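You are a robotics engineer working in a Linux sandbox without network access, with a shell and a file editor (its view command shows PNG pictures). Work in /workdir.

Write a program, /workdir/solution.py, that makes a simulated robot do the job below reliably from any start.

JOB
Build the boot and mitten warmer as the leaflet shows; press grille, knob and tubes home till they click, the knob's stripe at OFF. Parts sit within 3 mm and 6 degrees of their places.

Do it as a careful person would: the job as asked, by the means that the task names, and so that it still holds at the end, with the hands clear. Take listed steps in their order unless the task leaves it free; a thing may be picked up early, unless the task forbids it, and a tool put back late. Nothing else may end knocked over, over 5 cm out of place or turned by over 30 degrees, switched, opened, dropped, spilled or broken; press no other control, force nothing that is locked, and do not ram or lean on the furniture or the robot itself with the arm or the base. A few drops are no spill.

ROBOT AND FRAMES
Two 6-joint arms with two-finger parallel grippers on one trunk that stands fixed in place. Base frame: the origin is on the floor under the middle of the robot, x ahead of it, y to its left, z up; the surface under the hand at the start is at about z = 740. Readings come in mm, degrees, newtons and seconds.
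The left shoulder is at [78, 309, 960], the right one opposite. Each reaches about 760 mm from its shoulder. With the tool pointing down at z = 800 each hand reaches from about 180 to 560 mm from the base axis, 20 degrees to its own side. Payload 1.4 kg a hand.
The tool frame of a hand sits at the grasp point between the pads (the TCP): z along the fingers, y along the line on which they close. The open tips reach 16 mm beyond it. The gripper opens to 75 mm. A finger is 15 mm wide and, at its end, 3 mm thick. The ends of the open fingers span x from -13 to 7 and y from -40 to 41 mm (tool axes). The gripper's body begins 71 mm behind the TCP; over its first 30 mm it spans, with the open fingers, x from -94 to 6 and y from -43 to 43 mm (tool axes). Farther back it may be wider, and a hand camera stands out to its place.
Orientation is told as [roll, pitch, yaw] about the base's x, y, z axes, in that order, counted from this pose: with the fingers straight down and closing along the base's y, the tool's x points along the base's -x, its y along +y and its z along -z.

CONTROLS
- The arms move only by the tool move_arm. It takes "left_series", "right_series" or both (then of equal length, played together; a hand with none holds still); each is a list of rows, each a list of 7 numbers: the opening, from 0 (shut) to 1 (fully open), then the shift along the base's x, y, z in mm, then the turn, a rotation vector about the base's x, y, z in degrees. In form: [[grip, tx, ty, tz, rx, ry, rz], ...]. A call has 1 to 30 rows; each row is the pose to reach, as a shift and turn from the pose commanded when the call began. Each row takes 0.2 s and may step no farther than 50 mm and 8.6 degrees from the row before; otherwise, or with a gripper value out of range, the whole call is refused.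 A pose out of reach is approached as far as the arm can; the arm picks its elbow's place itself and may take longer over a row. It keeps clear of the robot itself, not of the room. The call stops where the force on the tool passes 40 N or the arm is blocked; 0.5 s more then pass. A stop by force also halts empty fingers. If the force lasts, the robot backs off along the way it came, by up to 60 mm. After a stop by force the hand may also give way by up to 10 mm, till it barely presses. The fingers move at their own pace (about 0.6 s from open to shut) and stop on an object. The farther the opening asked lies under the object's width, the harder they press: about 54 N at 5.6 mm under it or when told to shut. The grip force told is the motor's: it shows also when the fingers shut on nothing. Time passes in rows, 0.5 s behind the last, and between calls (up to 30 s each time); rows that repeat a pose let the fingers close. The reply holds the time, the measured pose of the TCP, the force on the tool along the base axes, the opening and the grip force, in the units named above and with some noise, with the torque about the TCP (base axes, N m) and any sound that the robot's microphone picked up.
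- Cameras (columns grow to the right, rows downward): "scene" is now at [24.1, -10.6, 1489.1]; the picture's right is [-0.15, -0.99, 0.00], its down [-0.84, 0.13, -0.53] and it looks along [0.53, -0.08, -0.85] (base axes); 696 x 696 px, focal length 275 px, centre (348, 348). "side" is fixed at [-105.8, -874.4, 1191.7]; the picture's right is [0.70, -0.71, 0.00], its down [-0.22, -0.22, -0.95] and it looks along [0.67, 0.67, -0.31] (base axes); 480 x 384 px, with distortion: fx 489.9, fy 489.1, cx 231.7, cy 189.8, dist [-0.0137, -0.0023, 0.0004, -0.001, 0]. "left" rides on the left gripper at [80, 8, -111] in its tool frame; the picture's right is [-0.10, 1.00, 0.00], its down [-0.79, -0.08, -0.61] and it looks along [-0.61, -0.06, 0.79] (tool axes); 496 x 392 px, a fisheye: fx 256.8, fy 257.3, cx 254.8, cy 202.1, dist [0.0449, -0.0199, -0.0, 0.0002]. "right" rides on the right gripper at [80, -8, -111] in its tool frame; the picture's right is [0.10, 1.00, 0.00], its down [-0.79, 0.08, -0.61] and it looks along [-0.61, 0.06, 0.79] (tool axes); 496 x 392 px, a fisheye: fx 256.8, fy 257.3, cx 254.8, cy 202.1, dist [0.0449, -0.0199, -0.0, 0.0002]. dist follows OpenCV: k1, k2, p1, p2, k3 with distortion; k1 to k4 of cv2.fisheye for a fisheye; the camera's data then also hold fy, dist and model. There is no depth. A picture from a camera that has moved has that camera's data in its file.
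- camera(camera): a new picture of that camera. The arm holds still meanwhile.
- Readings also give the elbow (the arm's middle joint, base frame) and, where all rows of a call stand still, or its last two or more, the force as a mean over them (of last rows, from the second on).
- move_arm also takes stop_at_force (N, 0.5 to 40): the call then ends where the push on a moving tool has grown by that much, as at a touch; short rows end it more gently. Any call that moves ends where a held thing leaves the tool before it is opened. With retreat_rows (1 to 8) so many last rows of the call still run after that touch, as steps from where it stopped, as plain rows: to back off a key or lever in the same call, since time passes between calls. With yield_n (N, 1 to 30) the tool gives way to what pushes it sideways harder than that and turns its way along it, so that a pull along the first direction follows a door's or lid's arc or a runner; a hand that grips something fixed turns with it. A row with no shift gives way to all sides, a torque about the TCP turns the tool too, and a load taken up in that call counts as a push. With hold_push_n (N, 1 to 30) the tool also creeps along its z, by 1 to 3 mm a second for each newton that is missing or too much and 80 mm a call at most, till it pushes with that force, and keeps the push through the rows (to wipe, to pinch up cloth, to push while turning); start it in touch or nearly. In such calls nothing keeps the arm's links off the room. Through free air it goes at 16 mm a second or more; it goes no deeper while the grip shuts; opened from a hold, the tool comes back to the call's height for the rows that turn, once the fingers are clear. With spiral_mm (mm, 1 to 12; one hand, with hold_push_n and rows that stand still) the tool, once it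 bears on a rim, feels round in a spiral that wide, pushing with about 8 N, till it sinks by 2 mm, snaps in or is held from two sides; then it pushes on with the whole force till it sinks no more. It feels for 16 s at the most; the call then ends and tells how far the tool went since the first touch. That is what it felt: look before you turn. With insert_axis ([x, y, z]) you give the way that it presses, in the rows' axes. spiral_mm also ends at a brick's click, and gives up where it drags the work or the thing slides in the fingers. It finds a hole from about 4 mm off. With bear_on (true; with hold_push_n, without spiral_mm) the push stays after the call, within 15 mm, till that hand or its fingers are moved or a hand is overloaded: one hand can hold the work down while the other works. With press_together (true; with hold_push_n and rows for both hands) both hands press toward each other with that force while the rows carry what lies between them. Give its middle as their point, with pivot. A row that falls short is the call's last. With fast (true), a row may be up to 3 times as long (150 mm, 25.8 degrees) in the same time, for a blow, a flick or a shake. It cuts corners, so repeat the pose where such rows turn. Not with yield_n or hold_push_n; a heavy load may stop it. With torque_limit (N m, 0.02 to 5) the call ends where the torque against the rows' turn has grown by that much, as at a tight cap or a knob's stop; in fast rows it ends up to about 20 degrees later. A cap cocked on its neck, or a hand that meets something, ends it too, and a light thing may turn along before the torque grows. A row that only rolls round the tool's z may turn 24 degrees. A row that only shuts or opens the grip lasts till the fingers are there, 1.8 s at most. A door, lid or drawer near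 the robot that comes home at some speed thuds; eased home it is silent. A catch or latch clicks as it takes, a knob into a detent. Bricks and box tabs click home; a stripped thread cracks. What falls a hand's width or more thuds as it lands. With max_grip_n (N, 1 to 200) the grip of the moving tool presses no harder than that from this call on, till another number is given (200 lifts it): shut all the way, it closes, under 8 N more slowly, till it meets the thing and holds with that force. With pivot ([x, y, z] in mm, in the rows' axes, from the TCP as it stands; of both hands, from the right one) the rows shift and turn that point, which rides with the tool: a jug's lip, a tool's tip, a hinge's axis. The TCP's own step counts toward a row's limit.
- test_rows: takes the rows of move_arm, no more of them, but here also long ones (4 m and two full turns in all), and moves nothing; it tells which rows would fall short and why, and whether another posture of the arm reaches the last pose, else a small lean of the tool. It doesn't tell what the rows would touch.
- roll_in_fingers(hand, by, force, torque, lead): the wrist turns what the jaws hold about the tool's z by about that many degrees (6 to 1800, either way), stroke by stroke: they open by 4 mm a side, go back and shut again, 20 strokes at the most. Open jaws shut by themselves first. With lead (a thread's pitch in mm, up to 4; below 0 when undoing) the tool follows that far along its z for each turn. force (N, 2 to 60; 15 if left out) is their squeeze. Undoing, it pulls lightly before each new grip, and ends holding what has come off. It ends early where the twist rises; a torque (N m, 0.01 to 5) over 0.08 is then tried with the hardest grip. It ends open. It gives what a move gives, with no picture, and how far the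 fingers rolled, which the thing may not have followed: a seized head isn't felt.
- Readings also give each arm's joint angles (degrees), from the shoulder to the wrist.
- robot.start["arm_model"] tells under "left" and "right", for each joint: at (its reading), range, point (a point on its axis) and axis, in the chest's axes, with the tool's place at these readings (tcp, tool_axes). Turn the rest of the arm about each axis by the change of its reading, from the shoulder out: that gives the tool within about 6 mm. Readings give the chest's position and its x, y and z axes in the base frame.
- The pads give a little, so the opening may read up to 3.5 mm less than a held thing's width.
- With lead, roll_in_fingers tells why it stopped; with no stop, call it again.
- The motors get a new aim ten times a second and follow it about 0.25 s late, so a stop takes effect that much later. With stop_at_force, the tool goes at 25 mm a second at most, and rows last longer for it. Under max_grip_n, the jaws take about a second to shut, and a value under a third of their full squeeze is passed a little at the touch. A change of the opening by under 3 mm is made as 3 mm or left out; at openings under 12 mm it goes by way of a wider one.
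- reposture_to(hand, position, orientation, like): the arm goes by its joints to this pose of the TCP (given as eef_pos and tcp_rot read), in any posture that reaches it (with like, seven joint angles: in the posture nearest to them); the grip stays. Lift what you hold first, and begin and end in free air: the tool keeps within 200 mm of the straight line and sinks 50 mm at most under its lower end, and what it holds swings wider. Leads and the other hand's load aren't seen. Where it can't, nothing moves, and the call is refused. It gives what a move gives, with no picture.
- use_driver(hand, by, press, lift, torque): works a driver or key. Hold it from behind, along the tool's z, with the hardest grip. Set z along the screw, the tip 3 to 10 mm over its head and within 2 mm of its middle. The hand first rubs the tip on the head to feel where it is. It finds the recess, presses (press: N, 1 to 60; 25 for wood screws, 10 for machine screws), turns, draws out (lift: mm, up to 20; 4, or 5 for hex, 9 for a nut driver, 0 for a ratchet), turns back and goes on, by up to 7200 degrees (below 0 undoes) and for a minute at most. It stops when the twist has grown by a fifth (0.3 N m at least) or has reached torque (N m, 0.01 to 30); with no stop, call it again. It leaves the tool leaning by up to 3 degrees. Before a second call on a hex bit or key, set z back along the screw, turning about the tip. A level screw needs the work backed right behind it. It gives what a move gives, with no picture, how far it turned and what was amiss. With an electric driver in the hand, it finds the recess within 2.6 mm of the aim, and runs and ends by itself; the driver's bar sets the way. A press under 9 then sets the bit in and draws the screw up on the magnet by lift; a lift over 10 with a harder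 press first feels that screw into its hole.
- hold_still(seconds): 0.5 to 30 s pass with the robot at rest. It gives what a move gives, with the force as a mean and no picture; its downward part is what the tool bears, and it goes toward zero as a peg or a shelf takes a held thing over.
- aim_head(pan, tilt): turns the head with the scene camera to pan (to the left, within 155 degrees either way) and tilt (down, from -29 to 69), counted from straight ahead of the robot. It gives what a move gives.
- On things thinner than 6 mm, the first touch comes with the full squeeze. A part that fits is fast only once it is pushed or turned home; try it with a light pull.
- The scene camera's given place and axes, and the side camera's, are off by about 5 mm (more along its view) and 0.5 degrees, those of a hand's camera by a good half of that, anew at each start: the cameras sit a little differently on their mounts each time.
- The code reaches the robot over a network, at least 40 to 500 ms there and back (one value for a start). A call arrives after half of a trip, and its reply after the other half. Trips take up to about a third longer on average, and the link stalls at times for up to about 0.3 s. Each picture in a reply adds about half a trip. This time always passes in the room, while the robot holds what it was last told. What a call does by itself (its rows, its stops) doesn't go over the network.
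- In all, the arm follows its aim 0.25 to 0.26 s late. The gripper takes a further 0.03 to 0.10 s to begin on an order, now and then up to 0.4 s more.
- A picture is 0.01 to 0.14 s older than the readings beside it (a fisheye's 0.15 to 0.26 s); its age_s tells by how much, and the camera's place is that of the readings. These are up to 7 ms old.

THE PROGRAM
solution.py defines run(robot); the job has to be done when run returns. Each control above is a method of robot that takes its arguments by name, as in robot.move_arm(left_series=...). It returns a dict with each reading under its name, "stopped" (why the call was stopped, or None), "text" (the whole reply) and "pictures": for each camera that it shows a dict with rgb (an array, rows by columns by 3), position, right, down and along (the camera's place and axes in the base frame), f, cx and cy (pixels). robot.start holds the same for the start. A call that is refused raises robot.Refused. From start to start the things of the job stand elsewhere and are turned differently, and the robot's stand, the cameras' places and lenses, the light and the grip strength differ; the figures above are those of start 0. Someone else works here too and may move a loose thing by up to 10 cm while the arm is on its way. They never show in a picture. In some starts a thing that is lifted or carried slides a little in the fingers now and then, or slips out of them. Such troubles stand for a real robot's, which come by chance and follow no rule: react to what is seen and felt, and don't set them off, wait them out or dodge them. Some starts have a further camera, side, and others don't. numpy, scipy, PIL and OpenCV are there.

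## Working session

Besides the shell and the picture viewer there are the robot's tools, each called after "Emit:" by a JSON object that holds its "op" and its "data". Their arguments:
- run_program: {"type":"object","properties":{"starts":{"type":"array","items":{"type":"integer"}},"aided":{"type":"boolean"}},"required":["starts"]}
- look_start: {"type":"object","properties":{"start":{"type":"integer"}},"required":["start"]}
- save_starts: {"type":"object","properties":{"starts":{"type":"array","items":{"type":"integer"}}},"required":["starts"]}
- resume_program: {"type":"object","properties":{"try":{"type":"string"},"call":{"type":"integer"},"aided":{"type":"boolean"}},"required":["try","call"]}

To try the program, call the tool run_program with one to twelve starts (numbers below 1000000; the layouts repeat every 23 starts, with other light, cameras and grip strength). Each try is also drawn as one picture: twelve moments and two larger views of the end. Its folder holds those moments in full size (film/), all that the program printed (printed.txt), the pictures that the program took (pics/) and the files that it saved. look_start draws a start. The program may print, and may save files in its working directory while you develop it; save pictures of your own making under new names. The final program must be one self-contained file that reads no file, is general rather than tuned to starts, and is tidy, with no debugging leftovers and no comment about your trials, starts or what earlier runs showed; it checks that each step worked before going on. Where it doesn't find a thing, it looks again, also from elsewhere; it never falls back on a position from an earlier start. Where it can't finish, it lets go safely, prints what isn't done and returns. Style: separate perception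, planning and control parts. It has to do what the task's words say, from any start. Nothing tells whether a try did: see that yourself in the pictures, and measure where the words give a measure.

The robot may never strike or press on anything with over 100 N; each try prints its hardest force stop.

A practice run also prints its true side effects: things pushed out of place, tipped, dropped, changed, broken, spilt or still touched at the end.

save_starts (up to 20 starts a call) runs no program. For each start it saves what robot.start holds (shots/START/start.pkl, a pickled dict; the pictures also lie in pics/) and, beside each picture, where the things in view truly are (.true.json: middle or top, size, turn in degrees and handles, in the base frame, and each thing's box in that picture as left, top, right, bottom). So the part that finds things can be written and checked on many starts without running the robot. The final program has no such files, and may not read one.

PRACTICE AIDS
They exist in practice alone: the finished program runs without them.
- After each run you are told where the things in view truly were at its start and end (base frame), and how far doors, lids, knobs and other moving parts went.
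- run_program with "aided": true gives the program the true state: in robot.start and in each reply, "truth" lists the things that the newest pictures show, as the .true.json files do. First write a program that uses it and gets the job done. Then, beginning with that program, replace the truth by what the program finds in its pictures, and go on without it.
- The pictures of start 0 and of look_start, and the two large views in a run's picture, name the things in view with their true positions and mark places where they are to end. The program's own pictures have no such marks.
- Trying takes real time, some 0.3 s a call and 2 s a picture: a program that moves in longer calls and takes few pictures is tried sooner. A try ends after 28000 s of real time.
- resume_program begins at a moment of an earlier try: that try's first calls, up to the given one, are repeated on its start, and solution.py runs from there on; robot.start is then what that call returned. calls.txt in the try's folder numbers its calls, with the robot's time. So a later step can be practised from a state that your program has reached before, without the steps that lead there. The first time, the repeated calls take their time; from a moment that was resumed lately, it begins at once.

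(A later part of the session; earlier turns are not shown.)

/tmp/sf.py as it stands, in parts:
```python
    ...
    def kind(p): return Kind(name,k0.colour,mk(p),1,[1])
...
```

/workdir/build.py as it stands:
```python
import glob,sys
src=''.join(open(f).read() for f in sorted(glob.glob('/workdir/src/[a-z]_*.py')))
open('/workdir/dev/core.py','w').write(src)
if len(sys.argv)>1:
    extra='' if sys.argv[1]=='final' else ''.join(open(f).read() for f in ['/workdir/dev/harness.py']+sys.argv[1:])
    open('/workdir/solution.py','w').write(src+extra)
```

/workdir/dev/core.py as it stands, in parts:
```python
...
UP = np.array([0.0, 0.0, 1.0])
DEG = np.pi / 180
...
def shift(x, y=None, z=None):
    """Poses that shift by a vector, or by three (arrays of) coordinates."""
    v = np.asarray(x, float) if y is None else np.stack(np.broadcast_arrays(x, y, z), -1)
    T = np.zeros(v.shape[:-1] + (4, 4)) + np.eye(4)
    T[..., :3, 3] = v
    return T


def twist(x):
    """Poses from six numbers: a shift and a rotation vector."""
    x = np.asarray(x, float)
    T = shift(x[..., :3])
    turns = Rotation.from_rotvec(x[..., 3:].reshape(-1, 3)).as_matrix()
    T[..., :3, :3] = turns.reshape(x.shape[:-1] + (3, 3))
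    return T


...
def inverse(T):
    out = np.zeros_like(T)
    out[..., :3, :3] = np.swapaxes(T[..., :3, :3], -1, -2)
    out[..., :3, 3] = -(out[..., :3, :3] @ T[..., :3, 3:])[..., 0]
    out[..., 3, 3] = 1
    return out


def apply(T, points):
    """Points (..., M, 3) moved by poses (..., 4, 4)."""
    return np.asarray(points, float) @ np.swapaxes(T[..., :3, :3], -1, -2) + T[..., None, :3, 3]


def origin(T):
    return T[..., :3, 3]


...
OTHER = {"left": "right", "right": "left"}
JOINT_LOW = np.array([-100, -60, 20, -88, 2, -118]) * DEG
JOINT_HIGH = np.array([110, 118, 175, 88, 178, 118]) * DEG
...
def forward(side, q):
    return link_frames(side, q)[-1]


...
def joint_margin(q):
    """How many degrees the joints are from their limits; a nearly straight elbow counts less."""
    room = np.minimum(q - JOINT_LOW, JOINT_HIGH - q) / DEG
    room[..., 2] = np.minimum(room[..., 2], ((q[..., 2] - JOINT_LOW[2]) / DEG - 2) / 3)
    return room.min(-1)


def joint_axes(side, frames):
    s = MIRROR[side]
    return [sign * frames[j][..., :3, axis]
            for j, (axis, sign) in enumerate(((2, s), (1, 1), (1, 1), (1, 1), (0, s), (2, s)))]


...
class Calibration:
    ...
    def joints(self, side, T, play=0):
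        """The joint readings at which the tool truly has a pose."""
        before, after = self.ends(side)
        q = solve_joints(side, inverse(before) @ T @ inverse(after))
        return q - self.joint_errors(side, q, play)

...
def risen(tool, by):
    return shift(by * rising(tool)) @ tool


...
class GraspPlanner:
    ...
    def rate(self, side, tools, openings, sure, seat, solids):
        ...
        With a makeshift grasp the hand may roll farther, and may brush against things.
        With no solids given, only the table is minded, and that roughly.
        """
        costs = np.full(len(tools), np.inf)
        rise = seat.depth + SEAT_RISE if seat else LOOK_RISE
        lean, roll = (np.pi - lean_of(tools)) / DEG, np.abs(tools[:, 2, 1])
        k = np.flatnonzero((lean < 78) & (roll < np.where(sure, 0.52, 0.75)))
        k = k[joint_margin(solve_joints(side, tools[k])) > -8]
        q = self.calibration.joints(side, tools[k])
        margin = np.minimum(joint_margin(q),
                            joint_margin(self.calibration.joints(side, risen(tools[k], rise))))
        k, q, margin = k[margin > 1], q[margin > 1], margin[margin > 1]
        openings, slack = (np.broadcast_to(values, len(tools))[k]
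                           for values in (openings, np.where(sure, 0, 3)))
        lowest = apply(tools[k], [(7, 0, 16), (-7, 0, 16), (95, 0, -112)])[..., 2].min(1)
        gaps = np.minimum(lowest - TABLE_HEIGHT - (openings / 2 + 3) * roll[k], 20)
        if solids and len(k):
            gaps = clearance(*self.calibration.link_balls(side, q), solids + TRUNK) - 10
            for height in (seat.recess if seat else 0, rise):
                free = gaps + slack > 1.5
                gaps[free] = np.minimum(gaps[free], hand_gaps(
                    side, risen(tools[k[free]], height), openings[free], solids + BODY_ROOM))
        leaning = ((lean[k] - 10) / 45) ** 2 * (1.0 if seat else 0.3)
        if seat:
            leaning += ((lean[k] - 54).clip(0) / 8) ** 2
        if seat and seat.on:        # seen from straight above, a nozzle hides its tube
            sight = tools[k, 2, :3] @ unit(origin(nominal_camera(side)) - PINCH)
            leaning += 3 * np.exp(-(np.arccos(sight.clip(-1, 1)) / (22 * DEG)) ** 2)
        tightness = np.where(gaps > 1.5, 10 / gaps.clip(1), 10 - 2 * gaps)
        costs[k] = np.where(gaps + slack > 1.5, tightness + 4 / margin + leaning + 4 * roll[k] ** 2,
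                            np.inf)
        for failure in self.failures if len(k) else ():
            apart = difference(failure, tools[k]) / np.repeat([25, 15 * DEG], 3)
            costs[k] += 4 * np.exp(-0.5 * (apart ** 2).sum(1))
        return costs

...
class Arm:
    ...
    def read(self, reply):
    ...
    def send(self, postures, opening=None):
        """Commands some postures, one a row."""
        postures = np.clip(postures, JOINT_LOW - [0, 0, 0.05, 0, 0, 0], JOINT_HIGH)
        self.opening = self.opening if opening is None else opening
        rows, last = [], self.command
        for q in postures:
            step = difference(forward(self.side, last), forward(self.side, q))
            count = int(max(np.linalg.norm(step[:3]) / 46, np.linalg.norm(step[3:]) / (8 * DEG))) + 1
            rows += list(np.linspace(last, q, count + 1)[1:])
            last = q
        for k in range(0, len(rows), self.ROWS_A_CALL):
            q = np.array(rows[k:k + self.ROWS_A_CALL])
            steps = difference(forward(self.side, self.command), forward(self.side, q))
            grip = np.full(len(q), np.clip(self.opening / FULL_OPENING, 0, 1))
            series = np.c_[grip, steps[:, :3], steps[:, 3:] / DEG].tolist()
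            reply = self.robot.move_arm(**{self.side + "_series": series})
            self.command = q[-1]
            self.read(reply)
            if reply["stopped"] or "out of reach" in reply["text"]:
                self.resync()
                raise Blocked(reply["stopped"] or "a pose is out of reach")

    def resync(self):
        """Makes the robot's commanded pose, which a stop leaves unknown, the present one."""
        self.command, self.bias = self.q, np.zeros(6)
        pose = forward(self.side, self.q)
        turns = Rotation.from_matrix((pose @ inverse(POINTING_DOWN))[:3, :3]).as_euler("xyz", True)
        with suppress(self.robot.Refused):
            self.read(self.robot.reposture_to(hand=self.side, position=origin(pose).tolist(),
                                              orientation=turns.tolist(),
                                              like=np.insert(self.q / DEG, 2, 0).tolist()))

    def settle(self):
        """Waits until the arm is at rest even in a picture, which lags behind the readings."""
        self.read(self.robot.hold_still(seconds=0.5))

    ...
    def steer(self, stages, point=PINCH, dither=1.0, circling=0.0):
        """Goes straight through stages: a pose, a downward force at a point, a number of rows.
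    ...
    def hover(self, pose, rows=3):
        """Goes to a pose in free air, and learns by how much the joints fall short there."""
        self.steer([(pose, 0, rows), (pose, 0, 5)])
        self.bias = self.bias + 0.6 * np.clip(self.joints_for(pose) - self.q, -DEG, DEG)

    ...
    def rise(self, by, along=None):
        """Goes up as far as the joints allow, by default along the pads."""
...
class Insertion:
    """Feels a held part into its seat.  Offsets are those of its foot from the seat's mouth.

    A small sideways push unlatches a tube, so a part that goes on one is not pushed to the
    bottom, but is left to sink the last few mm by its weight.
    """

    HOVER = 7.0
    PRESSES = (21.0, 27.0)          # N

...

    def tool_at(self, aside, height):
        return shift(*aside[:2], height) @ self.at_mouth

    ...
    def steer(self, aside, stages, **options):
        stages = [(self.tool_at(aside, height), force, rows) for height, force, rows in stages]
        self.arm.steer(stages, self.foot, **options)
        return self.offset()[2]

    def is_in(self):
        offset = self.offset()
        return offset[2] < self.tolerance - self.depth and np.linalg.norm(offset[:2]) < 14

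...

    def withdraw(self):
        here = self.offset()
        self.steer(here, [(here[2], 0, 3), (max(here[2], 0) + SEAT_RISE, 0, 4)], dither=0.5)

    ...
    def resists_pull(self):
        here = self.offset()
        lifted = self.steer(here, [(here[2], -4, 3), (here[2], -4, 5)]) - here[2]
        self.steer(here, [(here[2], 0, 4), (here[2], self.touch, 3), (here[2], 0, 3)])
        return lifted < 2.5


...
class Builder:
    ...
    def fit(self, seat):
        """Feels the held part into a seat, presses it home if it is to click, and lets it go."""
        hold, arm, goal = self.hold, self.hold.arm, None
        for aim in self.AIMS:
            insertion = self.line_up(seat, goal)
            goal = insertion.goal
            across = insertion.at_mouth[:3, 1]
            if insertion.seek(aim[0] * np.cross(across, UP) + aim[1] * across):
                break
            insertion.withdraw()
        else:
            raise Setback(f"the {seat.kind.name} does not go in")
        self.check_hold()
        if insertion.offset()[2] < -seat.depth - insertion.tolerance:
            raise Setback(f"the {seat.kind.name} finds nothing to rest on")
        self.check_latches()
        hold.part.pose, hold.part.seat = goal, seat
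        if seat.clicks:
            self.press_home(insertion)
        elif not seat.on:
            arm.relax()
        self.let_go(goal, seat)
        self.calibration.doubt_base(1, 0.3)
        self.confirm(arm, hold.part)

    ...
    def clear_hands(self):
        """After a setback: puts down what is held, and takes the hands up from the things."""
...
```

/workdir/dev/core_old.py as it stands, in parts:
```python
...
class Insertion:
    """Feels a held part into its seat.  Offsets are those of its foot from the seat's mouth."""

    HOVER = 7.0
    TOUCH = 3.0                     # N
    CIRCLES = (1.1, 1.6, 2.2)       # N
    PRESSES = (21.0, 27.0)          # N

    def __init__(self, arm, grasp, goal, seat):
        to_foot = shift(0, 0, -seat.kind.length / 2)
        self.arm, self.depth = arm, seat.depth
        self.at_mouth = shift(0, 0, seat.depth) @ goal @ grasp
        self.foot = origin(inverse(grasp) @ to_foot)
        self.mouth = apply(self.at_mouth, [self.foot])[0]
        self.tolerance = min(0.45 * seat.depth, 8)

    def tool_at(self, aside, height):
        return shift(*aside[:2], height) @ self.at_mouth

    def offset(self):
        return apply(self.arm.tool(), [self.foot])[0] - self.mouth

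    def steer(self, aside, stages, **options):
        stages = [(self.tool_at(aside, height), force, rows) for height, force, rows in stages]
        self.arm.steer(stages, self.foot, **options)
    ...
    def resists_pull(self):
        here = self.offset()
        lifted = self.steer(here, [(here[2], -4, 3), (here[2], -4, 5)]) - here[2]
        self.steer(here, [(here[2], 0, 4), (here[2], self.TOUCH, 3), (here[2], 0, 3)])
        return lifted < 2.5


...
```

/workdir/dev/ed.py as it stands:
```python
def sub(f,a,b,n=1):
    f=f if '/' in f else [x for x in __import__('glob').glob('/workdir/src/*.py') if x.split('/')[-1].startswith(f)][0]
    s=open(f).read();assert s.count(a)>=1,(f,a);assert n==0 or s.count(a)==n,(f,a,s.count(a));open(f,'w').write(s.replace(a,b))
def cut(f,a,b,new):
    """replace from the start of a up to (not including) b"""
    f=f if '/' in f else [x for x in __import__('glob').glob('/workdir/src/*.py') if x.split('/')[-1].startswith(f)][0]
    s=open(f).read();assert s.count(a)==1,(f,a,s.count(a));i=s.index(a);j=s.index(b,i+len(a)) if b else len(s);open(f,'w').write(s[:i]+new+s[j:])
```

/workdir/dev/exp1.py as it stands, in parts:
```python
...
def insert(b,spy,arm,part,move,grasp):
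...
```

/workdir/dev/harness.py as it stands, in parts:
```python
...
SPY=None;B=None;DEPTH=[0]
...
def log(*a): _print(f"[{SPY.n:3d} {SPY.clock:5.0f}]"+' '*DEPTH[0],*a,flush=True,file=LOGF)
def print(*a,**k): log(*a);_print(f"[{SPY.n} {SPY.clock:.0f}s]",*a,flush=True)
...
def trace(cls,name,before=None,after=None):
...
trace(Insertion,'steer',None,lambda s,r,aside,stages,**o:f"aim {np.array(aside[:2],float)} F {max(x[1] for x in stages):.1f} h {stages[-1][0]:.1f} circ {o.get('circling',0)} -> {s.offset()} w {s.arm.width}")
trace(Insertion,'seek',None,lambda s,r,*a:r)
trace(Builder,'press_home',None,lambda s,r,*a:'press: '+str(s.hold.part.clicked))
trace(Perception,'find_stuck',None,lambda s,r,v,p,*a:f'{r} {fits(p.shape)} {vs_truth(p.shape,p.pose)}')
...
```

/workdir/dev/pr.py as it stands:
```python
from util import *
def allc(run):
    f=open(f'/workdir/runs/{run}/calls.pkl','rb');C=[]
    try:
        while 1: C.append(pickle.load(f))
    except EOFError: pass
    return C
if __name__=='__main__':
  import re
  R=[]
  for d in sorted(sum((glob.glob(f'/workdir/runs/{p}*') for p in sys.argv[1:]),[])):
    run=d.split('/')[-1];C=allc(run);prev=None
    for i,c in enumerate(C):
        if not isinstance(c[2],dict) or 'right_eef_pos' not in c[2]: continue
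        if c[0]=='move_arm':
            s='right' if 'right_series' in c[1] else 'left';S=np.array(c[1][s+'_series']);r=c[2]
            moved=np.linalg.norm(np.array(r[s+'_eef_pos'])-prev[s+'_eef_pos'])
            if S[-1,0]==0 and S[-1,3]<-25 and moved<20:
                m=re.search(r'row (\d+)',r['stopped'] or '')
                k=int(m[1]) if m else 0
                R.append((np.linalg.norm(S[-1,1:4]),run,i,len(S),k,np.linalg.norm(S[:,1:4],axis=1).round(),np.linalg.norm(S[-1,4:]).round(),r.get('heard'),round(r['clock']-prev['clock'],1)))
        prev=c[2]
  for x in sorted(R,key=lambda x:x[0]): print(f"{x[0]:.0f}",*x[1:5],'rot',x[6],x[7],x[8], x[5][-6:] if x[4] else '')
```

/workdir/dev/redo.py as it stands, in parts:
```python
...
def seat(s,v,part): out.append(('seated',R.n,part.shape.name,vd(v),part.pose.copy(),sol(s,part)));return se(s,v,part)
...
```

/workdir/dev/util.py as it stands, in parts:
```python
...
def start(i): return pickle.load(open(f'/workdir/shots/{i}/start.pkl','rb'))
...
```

```bash
cd /workdir; awk -v a=40 -v b=56 '{n=substr($0,2,3)+0; if(n>=a&&n<=b)print}' runs/031_start19/log.txt | cut -c1-190; grep "knob" runs/031_start19/log.txt | cut -c1-190; tail -22 runs/031_start19/log.txt | cut -c1-190
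```

```text
[ 40    80]   let_go:  
[ 42    82]   look: left base True sup 1.00 vis 0.59 moved 1.4mm 0.2d surprise 1.7 
[ 42    82]   measure_seated: impeller None sup 0.00 vis 0.00 moved 0.0mm 0.0d lean 0.0 ERR [-0.7  0.4 -0. ] tilt est 0 true 0 
[ 42    82] supply ======== grille (real 97s, 11 pics)
[ 42    82]  next_move: grille left cost 4.8 sure True from [418. 395. 751.] lean 0 roll -0 to (-95.0, -34.0) lean 0 hold 8 open 67 
[ 45    90]  look: left base False  
[ 45    90]  find: board False  
[ 45    90]  measure: grille True sup 0.95 vis 1.00 moved 1.8mm 0.0d [419.  396.6 751. ] lean 0 ERR [0.1 3.4 1. ] tilt est 0 true 0 
[ 45    90]  measure: short tube True sup 0.78 vis 0.87 moved 1.2mm 0.7d [396.2 252.8 756.3] lean 89 ERR [1.4 3.6 0.3] tilt est 89 true 90 
[ 45    90]  next_move: grille left cost 4.7 sure True from [419. 397. 751.] lean 0 roll -0 to (-95.0, -34.0) lean 0 hold 8 open 67 
[ 49    96]  look: left base False  
[ 49    96]  measure: grille False sup 0.05 vis 1.00 moved 2.6mm 0.1d [419.  396.6 751. ] lean 0 ERR [82.1 47.4  1. ] tilt est 0 true 0 
[ 49    96] Setback: the grille is not as expected.
[ 49    96] clear_hands 
[ 49    96] supply ======== grille (real 111s, 13 pics)
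[ 49    96]  next_move: grille left cost 4.7 sure True from [419. 397. 751.] lean 0 roll 0 to (-95.0, -34.0) lean 0 hold 8 open 67 
[ 53   105]  look: left base False  
[ 53   105]  find: grille [336.5 351.6 750.5] lean 0 ERR [-0.4  2.3  0.5] tilt est 0 true 0 
[ 53   105]  measure: grille True sup 0.82 vis 1.00 moved 1.4mm 0.0d [337.5 352.4 751.1] lean 0 ERR [0.6 3.2 1.1] tilt est 0 true 0 
[ 53   105]  measure: short tube True sup 0.83 vis 0.84 moved 1.2mm 0.8d [395.1 251.9 755.9] lean 89 ERR [ 0.3  2.7 -0.1] tilt est 89 true 90 
[ 53   105]  next_move: grille left cost 4.7 sure True from [337. 352. 751.] lean 0 roll 0 to (-95.0, -34.0) lean 0 hold 8 open 67 
[ 74   143] supply ======== knob (real 164s, 18 pics)
[ 74   143]  next_move: knob right cost 3.7 sure True from [ 414. -357.  749.] lean 0 roll 0 to (105.0, -34.0) lean 0 hold 7 open 43 
[ 93   179]  measure: knob True sup 0.93 vis 1.00 moved 1.5mm 0.1d [ 412.5 -356.9  749.4] lean 0 ERR [0.5 0.1 0.4] tilt est 0 true 0 yaw err 0.1 
[ 93   179]  next_move: knob right cost 3.7 sure True from [ 412. -357.  749.] lean 0 roll 0 to (105.0, -34.0) lean 0 hold 7 open 43 
[ 97   184]  measure: knob True sup 0.95 vis 1.00 moved 1.2mm 0.5d [ 412.5 -357.7  750.2] lean 1 ERR [ 0.6 -0.7  1.2] tilt est 1 true 0 yaw err 0.0 
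[114   218]   measure_seated: knob True sup 0.95 vis 1.00 moved 0.6mm 0.1d lean 0.0 ERR [ 0.8 -0.6  0.5] tilt est 0 true 0 yaw err 0.4 
[517  1001]  measure_seated: knob True sup 0.98 vis 1.00 moved 0.5mm 0.2d lean 0.0 ERR [0.8 0.4 0.5] tilt est 0 true 0 yaw err -2.9 
[517  1001] Setback: the knob is not at OFF.
[517  1001]  righting_move: knob right cost 3.6 sure True from [ 425. -142.  806.] lean 0 roll 0 to (105.0, -34.0) lean 0 hold 7 open 43 
[520  1007]  measure_seated: knob True sup 0.95 vis 1.00 moved 0.6mm 0.2d lean 0.0 ERR [0.8 0.4 0.5] tilt est 0 true 0 yaw err 0.5 
[523  1010]  measure_seated: knob True sup 0.96 vis 1.00 moved 0.5mm 0.3d lean 0.0 ERR [0.8 0.4 0.5] tilt est 0 true 0 yaw err 0.2 
[517  1001] put_right 
[517  1001]  righting_move: knob right cost 3.6 sure True from [ 425. -142.  806.] lean 0 roll 0 to (105.0, -34.0) lean 0 hold 7 open 43 
[520  1007]  look: right base True sup 0.89 vis 0.40 moved 1.3mm 0.3d surprise 2.0 
[520  1007]  measure_seated: knob True sup 0.95 vis 1.00 moved 0.6mm 0.2d lean 0.0 ERR [0.8 0.4 0.5] tilt est 0 true 0 yaw err 0.5 
[520  1007] inspect 
[523  1010]  look: right base True sup 0.91 vis 0.50 moved 1.5mm 0.3d surprise 2.6 
[523  1010]  measure_seated: impeller None sup 0.00 vis 0.00 moved 0.0mm 0.0d lean 0.0 ERR [-0.7  0.4 -0. ] tilt est 0 true 0 
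[523  1010]  measure_seated: grille True sup 0.98 vis 0.51 moved 0.5mm 0.1d lean 0.0 ERR [-0.7  0.4  0.5] tilt est 0 true 0 
[523  1010]  measure_seated: knob True sup 0.96 vis 1.00 moved 0.5mm 0.3d lean 0.0 ERR [0.8 0.4 0.5] tilt est 0 true 0 yaw err 0.2 
[523  1010]  measure_seated: cartridge True sup 0.98 vis 0.35 moved 0.7mm 0.2d lean 0.0 ERR [ 0.6 -0.6 -0. ] tilt est 0 true 0 
[523  1010]  measure_seated: cartridge True sup 1.00 vis 0.39 moved 0.7mm 0.2d lean 0.0 ERR [-0.3  0.4 -0. ] tilt est 0 true 0 
[523  1010]  measure_seated: short tube None sup 0.58 vis 0.13 moved 0.6mm 0.3d lean 0.2 ERR [ 0.4  0.5 -0. ] tilt est 0 true 0 
[523  1010]  measure_seated: short tube None sup 0.93 vis 0.16 moved 0.5mm 0.1d lean 1.0 ERR [-1.   0.1 -0.3] tilt est 1 true 0 
[523  1010]  measure_seated: mitten nozzle True sup 0.91 vis 0.80 moved 0.4mm 0.2d lean 0.1 ERR [0.8 1.2 1.1] tilt est 0 true 0 
[523  1010]  measure_seated: mitten nozzle True sup 0.96 vis 0.75 moved 1.5mm 0.3d lean 0.1 ERR [0.1 0.6 1.1] tilt est 0 true 0 
[523  1010]  measure_seated: long tube None sup 0.96 vis 0.14 moved 0.4mm 0.2d lean 0.1 ERR [ 1.   0.8 -0.5] tilt est 0 true 0 
[523  1010]  measure_seated: long tube True sup 0.82 vis 0.25 moved 0.2mm 0.1d lean 0.1 ERR [ 0.1  0.8 -0.5] tilt est 0 true 0 
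[523  1010]  measure_seated: boot nozzle None sup 0.00 vis 0.00 moved 0.0mm 0.0d lean 0.2 ERR [0.7 0.3 0.3] tilt est 0 true 0 
[523  1010]  measure_seated: boot nozzle True sup 0.81 vis 0.75 moved 0.9mm 0.2d lean 0.4 ERR [-1.2 -0.1  0.2] tilt est 0 true 0 
[523  1010] clear_hands 
[523  1010] route: right 120 min gap 48 
[524  1017] UNDONE [] real 1295s cpu 70s pics 122
```

```bash
cd /workdir/dev; cat > e2.py <<'E'
from ed import *
sub('b','JOINT_LOW = np.array([-100, -60, 20, -88, 2, -118]) * DEG','JOINT_LOW = np.array([-100, -60, 26, -88, 2, -118]) * DEG')
sub('b','''def joint_axes(side, frames):''','''def drawn_in(q, elbow):
    """Postures with the wrist drawn towards the shoulder until the elbow is bent to an angle."""
    return q + np.multiply.outer(np.maximum(elbow - q[..., 2], 0), [0, -0.49, 1, -0.51, 0, 0])


def joint_axes(side, frames):''')
sub('h','postures = np.clip(postures, JOINT_LOW - [0, 0, 0.05, 0, 0, 0], JOINT_HIGH)','postures = np.clip(drawn_in(np.array(postures), JOINT_LOW[2]), JOINT_LOW, JOINT_HIGH)')
cut('h','''    def resync(self):''','''        turns = Rotation''','''    def resync(self):
        """Makes the robot's commanded pose, which a stop leaves unknown, the present one.

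        An elbow that is nearly straight, and might snap through, is bent on that occasion.
        """
        self.command = drawn_in(self.q, 45 * DEG) if self.q[2] < 30 * DEG else self.q
        self.bias = np.zeros(6)
        pose = forward(self.side, self.command)
''')
sub('h','like=np.insert(self.q / DEG, 2, 0).tolist()))','like=np.insert(self.command / DEG, 2, 0).tolist()))')
cut('h','''    """Feels a held part into its seat.  Offsets''','''    def tool_at''','''    """Feels a held part into its seat.  Offsets are those of its foot from the seat's mouth."""

    HOVER = 7.0
    TOUCH = 3.0                     # N
    RUBS = (1.1, 1.6, 2.2)
    PRESSES = (21.0, 27.0)

    def __init__(self, arm, grasp, goal, seat):
        to_foot = shift(0, 0, -seat.kind.length / 2)
        self.arm, self.goal, self.depth = arm, goal, seat.depth
        self.at_mouth = shift(0, 0, seat.depth) @ goal @ grasp
        self.foot = origin(inverse(grasp) @ to_foot)
        self.mouth = apply(self.at_mouth, [self.foot])[0]
        self.tolerance = min(0.45 * seat.depth, 8)

''')
cut('h','''    def is_in(self):''','''    def withdraw''','''    def is_in(self, by=None):
        offset = self.offset()
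        return -offset[2] > (by or self.depth - self.tolerance) and np.linalg.norm(offset[:2]) < 14

    def seek(self, aside):
        """Sets the part down and rubs it round until it drops in; tells whether it did."""
        self.arm.hover(self.tool_at(aside, self.HOVER))
        rim = 0.0
        height = self.steer(aside, [(-1, 0, 6), (-1, self.TOUCH, 5)])
        for force in (*self.RUBS, None):
            if height < rim - 2.5:
                height = rim = self.sink(-self.depth, 1.3 * self.TOUCH)
            if self.is_in() or force is None or np.linalg.norm(self.offset()[:2] - aside[:2]) > 7:
                break
            rim = height if abs(height - rim) > 2.5 else rim
            height = self.steer(aside, [(rim - 1, self.TOUCH, 14)], dither=0, circling=force)
        return self.is_in()

    def mount(self, aside):
        """Lowers a nozzle into its tube; tells whether it has entered.

        A small sideways push unlatches a tube, so the nozzle is neither rubbed round nor
        pushed to the bottom, but is left to sink the rest of the way by its weight.
        """
        self.arm.hover(self.tool_at(aside, self.HOVER))
        self.steer(aside, [(-4.5, 0, 6), (-4.5, 0, 5)])
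        self.sink(4.5 - self.depth, 0)
        return self.is_in(5.5)

    def sink(self, floor, force):
        """Lowers the part from where it has got to."""
        aside = self.offset()
        rows = int(np.clip((aside[2] - floor) / 2, 1, 8))
        return self.steer(aside, [(floor, 0, rows), (floor, force, 7)])

''')
sub('h','(here[2], self.touch, 3)','(here[2], self.TOUCH, 3)')
sub('i','''            if insertion.seek(aim[0] * np.cross(across, UP) + aim[1] * across):''','''            enter = insertion.mount if seat.on else insertion.seek
            if enter(aim[0] * np.cross(across, UP) + aim[1] * across):''')
sub('g','''        q = self.calibration.joints(side, tools[k])
        margin = np.minimum(joint_margin(q),
                            joint_margin(self.calibration.joints(side, risen(tools[k], rise))))
        k, q, margin = k[margin > 1], q[margin > 1], margin[margin > 1]
''','''        q, raised = (self.calibration.joints(side, risen(tools[k], by)) for by in (0, rise))
        margin = np.minimum(joint_margin(q), joint_margin(raised))
        stretch = (48 - np.minimum(q, raised)[:, 2] / DEG).clip(0) / 10
        k, q, margin, stretch = (values[margin > 1] for values in (k, q, margin, stretch))
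''')
sub('g','''        costs[k] = np.where(gaps + slack > 1.5, tightness + 4 / margin + leaning + 4 * roll[k] ** 2,
                            np.inf)''','''        strain = 4 / margin + stretch ** 2 + 4 * roll[k] ** 2
        costs[k] = np.where(gaps + slack > 1.5, tightness + strain + leaning, np.inf)''')
sub('/workdir/dev/harness.py',"trace(Insertion,'seek',None,lambda s,r,*a:r)","trace(Insertion,'seek',None,lambda s,r,*a:r)\ntrace(Insertion,'mount',None,lambda s,r,*a:f'seek: {r}')")
E
python e2.py; cat > k6.py <<'E'
RESUME='/workdir/runs/031_start17/state510.pkl'
_b=Builder.build
def build(self):
    arm=self.arms['left']
    arm.resync();log('after resync',SPY.robot.hold_still(seconds=0.5)['left_joint angles'],arm.command/DEG)
    arm.settle()
    self.clear_hands()
    _b(self)
Builder.build=build
E
ls ../runs/031_start17/state* | tr '\n' ' '
```

```text
../runs/031_start17/state111.pkl ../runs/031_start17/state137.pkl ../runs/031_start17/state163.pkl ../runs/031_start17/state186.pkl ../runs/031_start17/state210.pkl ../runs/031_start17/state234.pkl ../runs/031_start17/state258.pkl ../runs/031_start17/state3.pkl ../runs/031_start17/state305.pkl ../runs/031_start17/state352.pkl ../runs/031_start17/state379.pkl ../runs/031_start17/state406.pkl ../runs/031_start17/state454.pkl ../runs/031_start17/state46.pkl ../runs/031_start17/state474.pkl ../runs/031_start17/state70.pkl 
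```

```bash
cd /workdir; cat > dev/k6.py <<'E'
RESUME='/workdir/runs/031_start17/state474.pkl'
def build(self):
    arm=self.arms['left'];arm.opening=0
    arm.read(SPY.start);print('before',SPY.start['left_joint angles'],SPY.start['left_eef_pos'])
    arm.resync();r=SPY.hold_still(seconds=0.5);print('after resync',r['left_joint angles'],r['left_eef_pos'],arm.command/DEG)
    arm.settle()
    arm.rise(30);r=SPY.hold_still(seconds=0.5);print('after rise',r['left_joint angles'],r['left_eef_pos'],arm.command/DEG)
Builder.build=build
Builder.finish=lambda s:None
E
python build.py dev/k6.py
```

```text
(no output)
```

Emit:
{"op": "resume_program", "data": {"try": "031_start17", "call": 509, "aided": true}}

```text
start 17: the program ran to its end; ended at 910 s after 5 calls; force stops 0; side effects: md head long1 is still touched; picture: runs/032_start17/film.png
truly, at the start (base frame, mm): blower base middle [557.0, 111.0, 773.0], turned -101.0 degrees; fan impeller middle [394.0, 283.0, 753.0], turned -105.0 degrees; charcoal cartridge middle [382.0, 70.0, 760.0], turned -137.0 degrees; charcoal cartridge middle [415.0, 187.0, 760.0], turned 165.0 degrees; boot nozzle middle [417.0, -262.0, 774.0], turned -165.0 degrees; mitten nozzle middle [369.0, -28.0, 779.0], turned -158.0 degrees; mitten nozzle middle [393.0, -188.0, 779.0], turned -98.0 degrees; boot nozzle middle [627.0, -255.0, 774.0], turned -27.0 degrees; long air tube middle [656.0, 506.0, 756.0], turned -51.0 degrees; short air tube middle [490.0, 393.0, 763.0], turned -116.0 degrees; short air tube middle [639.0, 336.0, 756.0], turned 69.0 degrees; long air tube middle [416.0, 429.0, 756.0], turned 110.0 degrees; fan grille middle [380.0, 492.0, 750.0], turned 127.0 degrees; timer knob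 middle [471.0, -352.0, 749.0], turned -69.0 degrees; tube board middle [550.0, 420.0, 753.0], turned -90.0 degrees; nozzle rack middle [550.0, -220.0, 749.0], turned -90.0 degrees
truly, at the end (base frame, mm): blower base middle [557.0, 111.0, 773.0], turned -101.0 degrees; fan impeller middle [541.0, 211.0, 788.0], turned 84.0 degrees; charcoal cartridge middle [517.0, 82.0, 795.0], turned -117.0 degrees; charcoal cartridge middle [527.0, 137.0, 795.0], turned 7.0 degrees; boot nozzle middle [574.0, -5.0, 927.0], turned -71.0 degrees; mitten nozzle middle [602.0, 140.0, 886.0], turned -83.0 degrees; mitten nozzle middle [588.0, 67.0, 886.0], turned -19.0 degrees; boot nozzle middle [604.0, 238.0, 929.0], turned 74.0 degrees; long air tube middle [615.0, 213.0, 843.0], turned -32.0 degrees; short air tube middle [588.0, 68.0, 820.0], turned 4.0 degrees; short air tube middle [601.0, 140.0, 820.0], turned 7.0 degrees; long air tube middle [574.0, -5.0, 843.0], turned -12.0 degrees; fan grille middle [541.0, 210.0, 799.0], turned -71.0 degrees; timer knob middle [504.0, 14.0, 805.0], turned -103.0 degrees; tube board middle [550.0, 420.0, 753.0], turned -90.0 degrees; leaflet middle [794.0, 51.0, 873.0], turned -87.0 degrees
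[474 905s] before [3.9, 77.0, 0.0, -1.1, 88.0, 74.2, -29.2] [586.9, 239.3, 896.0]
[476 907s] after resync [3.9, 72.9, 0.0, -2.2, 84.5, 73.9, -29.5] [606.5, 237.6, 941.2] [  3.9  54.5  45.   64.4  74.2 -29.2]
[479 910s] after rise [3.8, 70.4, 0.0, 2.0, 81.9, 73.7, -29.8] [611.1, 237.6, 947.7] [  3.8  57.6  28.7  68.5  73.7 -29.5]
[479 910s] UNDONE ['boot nozzle'] real 15s cpu 1s pics 0
```

```bash
cd /workdir/dev; cat > x6.py <<'E'
from pr import *
c=allc('032_start17')
for name,kw,r in c[1:]:
    print(name,kw if name!='move_arm' else np.round(kw['left_series'],1));print('   ',[l for l in r['text'].splitlines() if not l.startswith(('right','chest','head'))])
E
python x6.py
```

```text
reposture_to {'hand': 'left', 'position': [573.1891465933065, 240.2400600340687, 891.2117152071685], 'orientation': [-5.699999999999997, -21.7, -34.300000000000004], 'like': [3.9222438413225604, 54.46606653134947, 0.0, 45.0, 64.41523851984958, 74.23215757424427, -29.224520110422286]}
    ['clock: 906.3', 'left_eef_pos: [602.5, 238.1, 932.6]', 'left_tcp_rot: [-1.9, -27.7, -36.2]', 'left_force: [-7.0, 0.4, 5.3]', 'left_torque: [-0.02, -0.06, 0.06]', 'left_width: 44.4', 'left_gripper_force: 59.2', 'left_joint angles: [3.9, 73.5, 0.0, -1.6, 85.2, 74.0, -29.5]', 'left_elbow: [331.9, 282.2, 1035.1]', 'stops so far: 1']
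hold_still {'seconds': 0.5}
    ['clock: 907.3', 'left_eef_pos: [606.5, 237.6, 941.2]', 'left_tcp_rot: [-0.9, -29.3, -36.7]', 'left_force: [-9.6, -0.1, 5.5]', 'left_mean force: [-10.32, 0.23, 4.98]', 'left_torque: [-0.02, 0.02, 0.08]', 'left_width: 44.4', 'left_gripper_force: 60.0', 'left_joint angles: [3.9, 72.9, 0.0, -2.2, 84.5, 73.9, -29.5]', 'left_elbow: [331.9, 281.9, 1038.0]', 'stops so far: 1']
hold_still {'seconds': 0.5}
    ['clock: 908.4', 'left_eef_pos: [606.5, 237.4, 941.2]', 'left_tcp_rot: [-1.0, -29.3, -36.7]', 'left_force: [-10.2, 0.7, 4.8]', 'left_mean force: [-10.17, 0.52, 4.91]', 'left_torque: [-0.01, 0.02, 0.08]', 'left_width: 44.4', 'left_gripper_force: 60.0', 'left_joint angles: [3.9, 72.9, 0.0, -2.1, 84.5, 73.8, -29.5]', 'left_elbow: [331.9, 281.9, 1038.0]', 'stops so far: 1']
move_arm [[ 0.  19.3 -1.6 26.  -0.5 -4.6 -0.2]
 [ 0.  34.9 -3.  52.7 -1.  -9.1 -0.4]]
    ['clock: 909.4', 'left_eef_pos: [610.7, 238.4, 946.3]', 'left_tcp_rot: [-0.2, -30.2, -37.3]', 'left_force: [-6.3, -0.1, -2.7]', 'left_torque: [-0.02, 0.06, 0.01]', 'left_width: 44.4', 'left_gripper_force: 59.7', 'left_joint angles: [3.7, 71.3, 0.0, 0.3, 82.6, 73.7, -29.8]', 'left_elbow: [330.0, 282.1, 1044.0]', "left joints allow a turn about the tool's z of: [90.0, -10.0]", 'stops so far: 1']
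hold_still {'seconds': 0.5}
    ['clock: 910.4', 'left_eef_pos: [611.1, 237.6, 947.7]', 'left_tcp_rot: [-0.2, -30.2, -37.3]', 'left_force: [3.7, 0.5, 2.3]', 'left_mean force: [-8.31, -0.15, -4.42]', 'left_torque: [0.07, -0.07, 0.03]', 'left_width: 44.4', 'left_gripper_force: 59.5', 'left_joint angles: [3.8, 70.4, 0.0, 2.0, 81.9, 73.7, -29.8]', 'left_elbow: [328.1, 282.2, 1049.1]', 'stops so far: 1']
```

View /workdir/runs/032_start17/film.png

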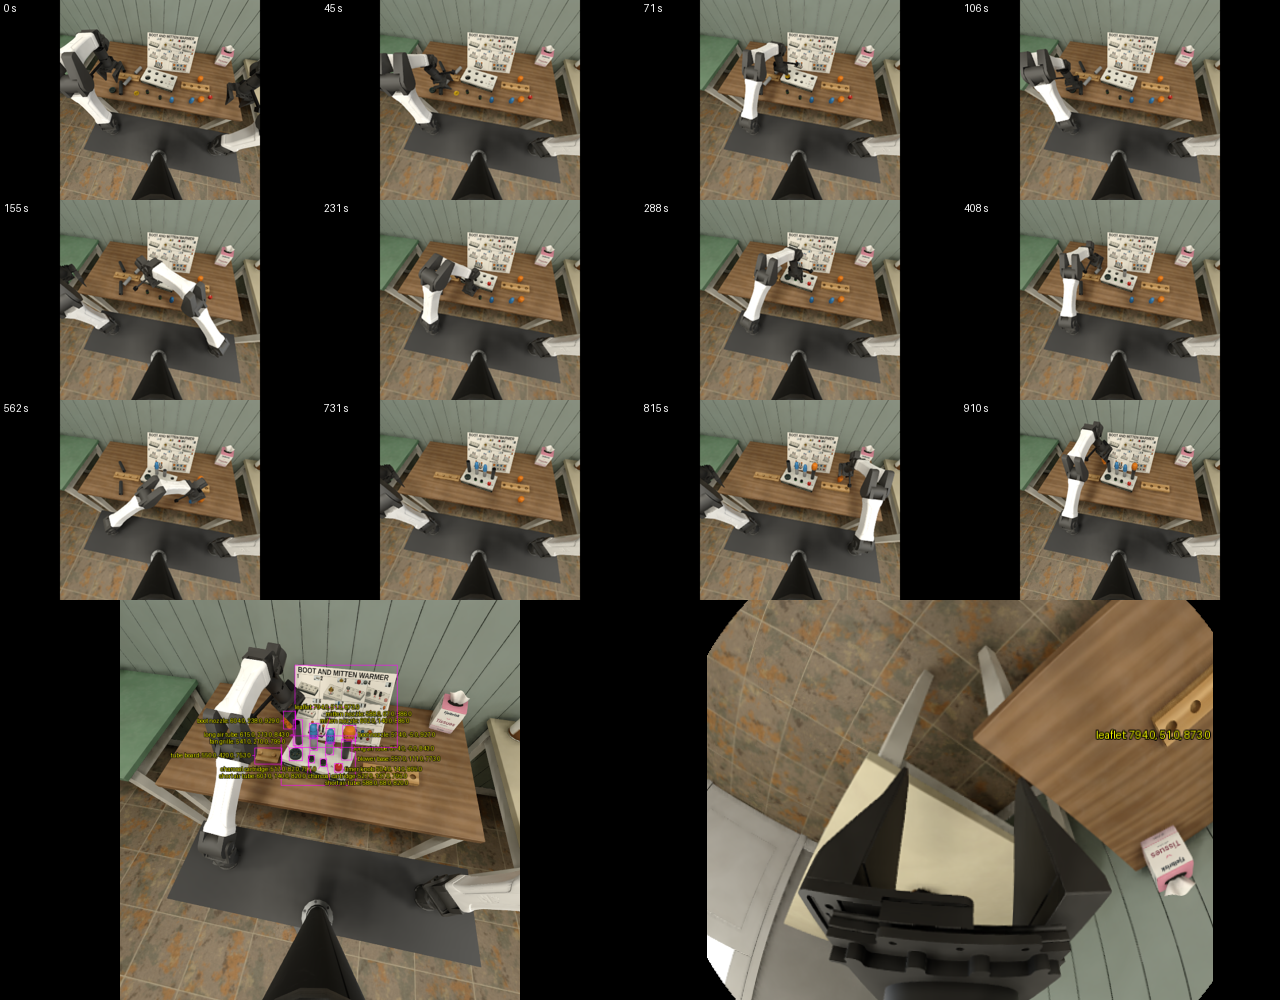

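```bash
cd /workdir; ls; ls dev runs | head -150; wc -l src/*.py
```

```text
build.py
cal.pkl
cal2.pkl
cases
dev
montage.py
old
pics
runs
shots
solution.py
src
start0
t1.py
t10.py
t11.py
t12.py
t2.py
t3.py
t4.py
t5.py
t6.py
t7.py
t8.py
t9.py
view
dev:
__pycache__
basefit.py
chk.py
col.py
core.py
core_old.py
crop.py
drift.py
e1.py
e2.py
e30.py
e31.py
ed.py
errmodel.py
exp1.py
exp2.py
exp3.py
exp4.py
exp4lib.py
exp5.py
full.py
good019.py
harness.py
hf.py
ins.py
k1.py
k2.py
k3.py
k4.py
k5.py
k6.py
kin.py
lid.py
mid.py
miss.py
mix.py
ms.py
ob.py
p.py
pb.py
pb2.py
pic.py
pr.py
rb.py
rb2.py
redo.py
rid.py
s.py
sh.py
sheet.py
smoke.py
src_024
src_030
sv.py
t.py
t1.py
t2.py
t3.py
t4.py
tb.py
tb2.py
tb3.py
tb4.py
tb5.py
tb6.py
tb7.py
tb8.py
top.py
tr.py
track.py
tset.py
util.py
vis.py
why.py
x1.py
x2.py
x3.py
x4.py
x5.py
x6.py
z.py

runs:
003_start21
004_start21
004_start8
005_start21
006_start21
007_start21
008_start21
009_start21
009_start4
010_start21
010_start4
011_start21
011_start4
012_start21
013_start21
014_start21
015_start21
016_start21
017_start4
017_start8
018_start23
018_start24
018_start25
018_start32
018_start34
018_start39
019_start13
019_start4
020_start1
020_start16
021_start1
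022_start1
023_start44
023_start55
023_start58
023_start62
024_start44
024_start55
024_start58
024_start62
025_start62
026_start62
027_start62
028_start0
028_start11
028_start18
028_start20
029_start20
030_start2
030_start3
030_start31
030_start5
030_start6
030_start7
031_start10
031_start14
031_start15
031_start17
031_start19
031_start22
032_start17
   212 src/a_geometry.py
   164 src/b_robot.py
   388 src/c_kit.py
   121 src/d_calibration.py
   363 src/e_vision.py
   402 src/f_perception.py
   416 src/g_planning.py
   228 src/h_control.py
   564 src/i_job.py
  2858 total
```

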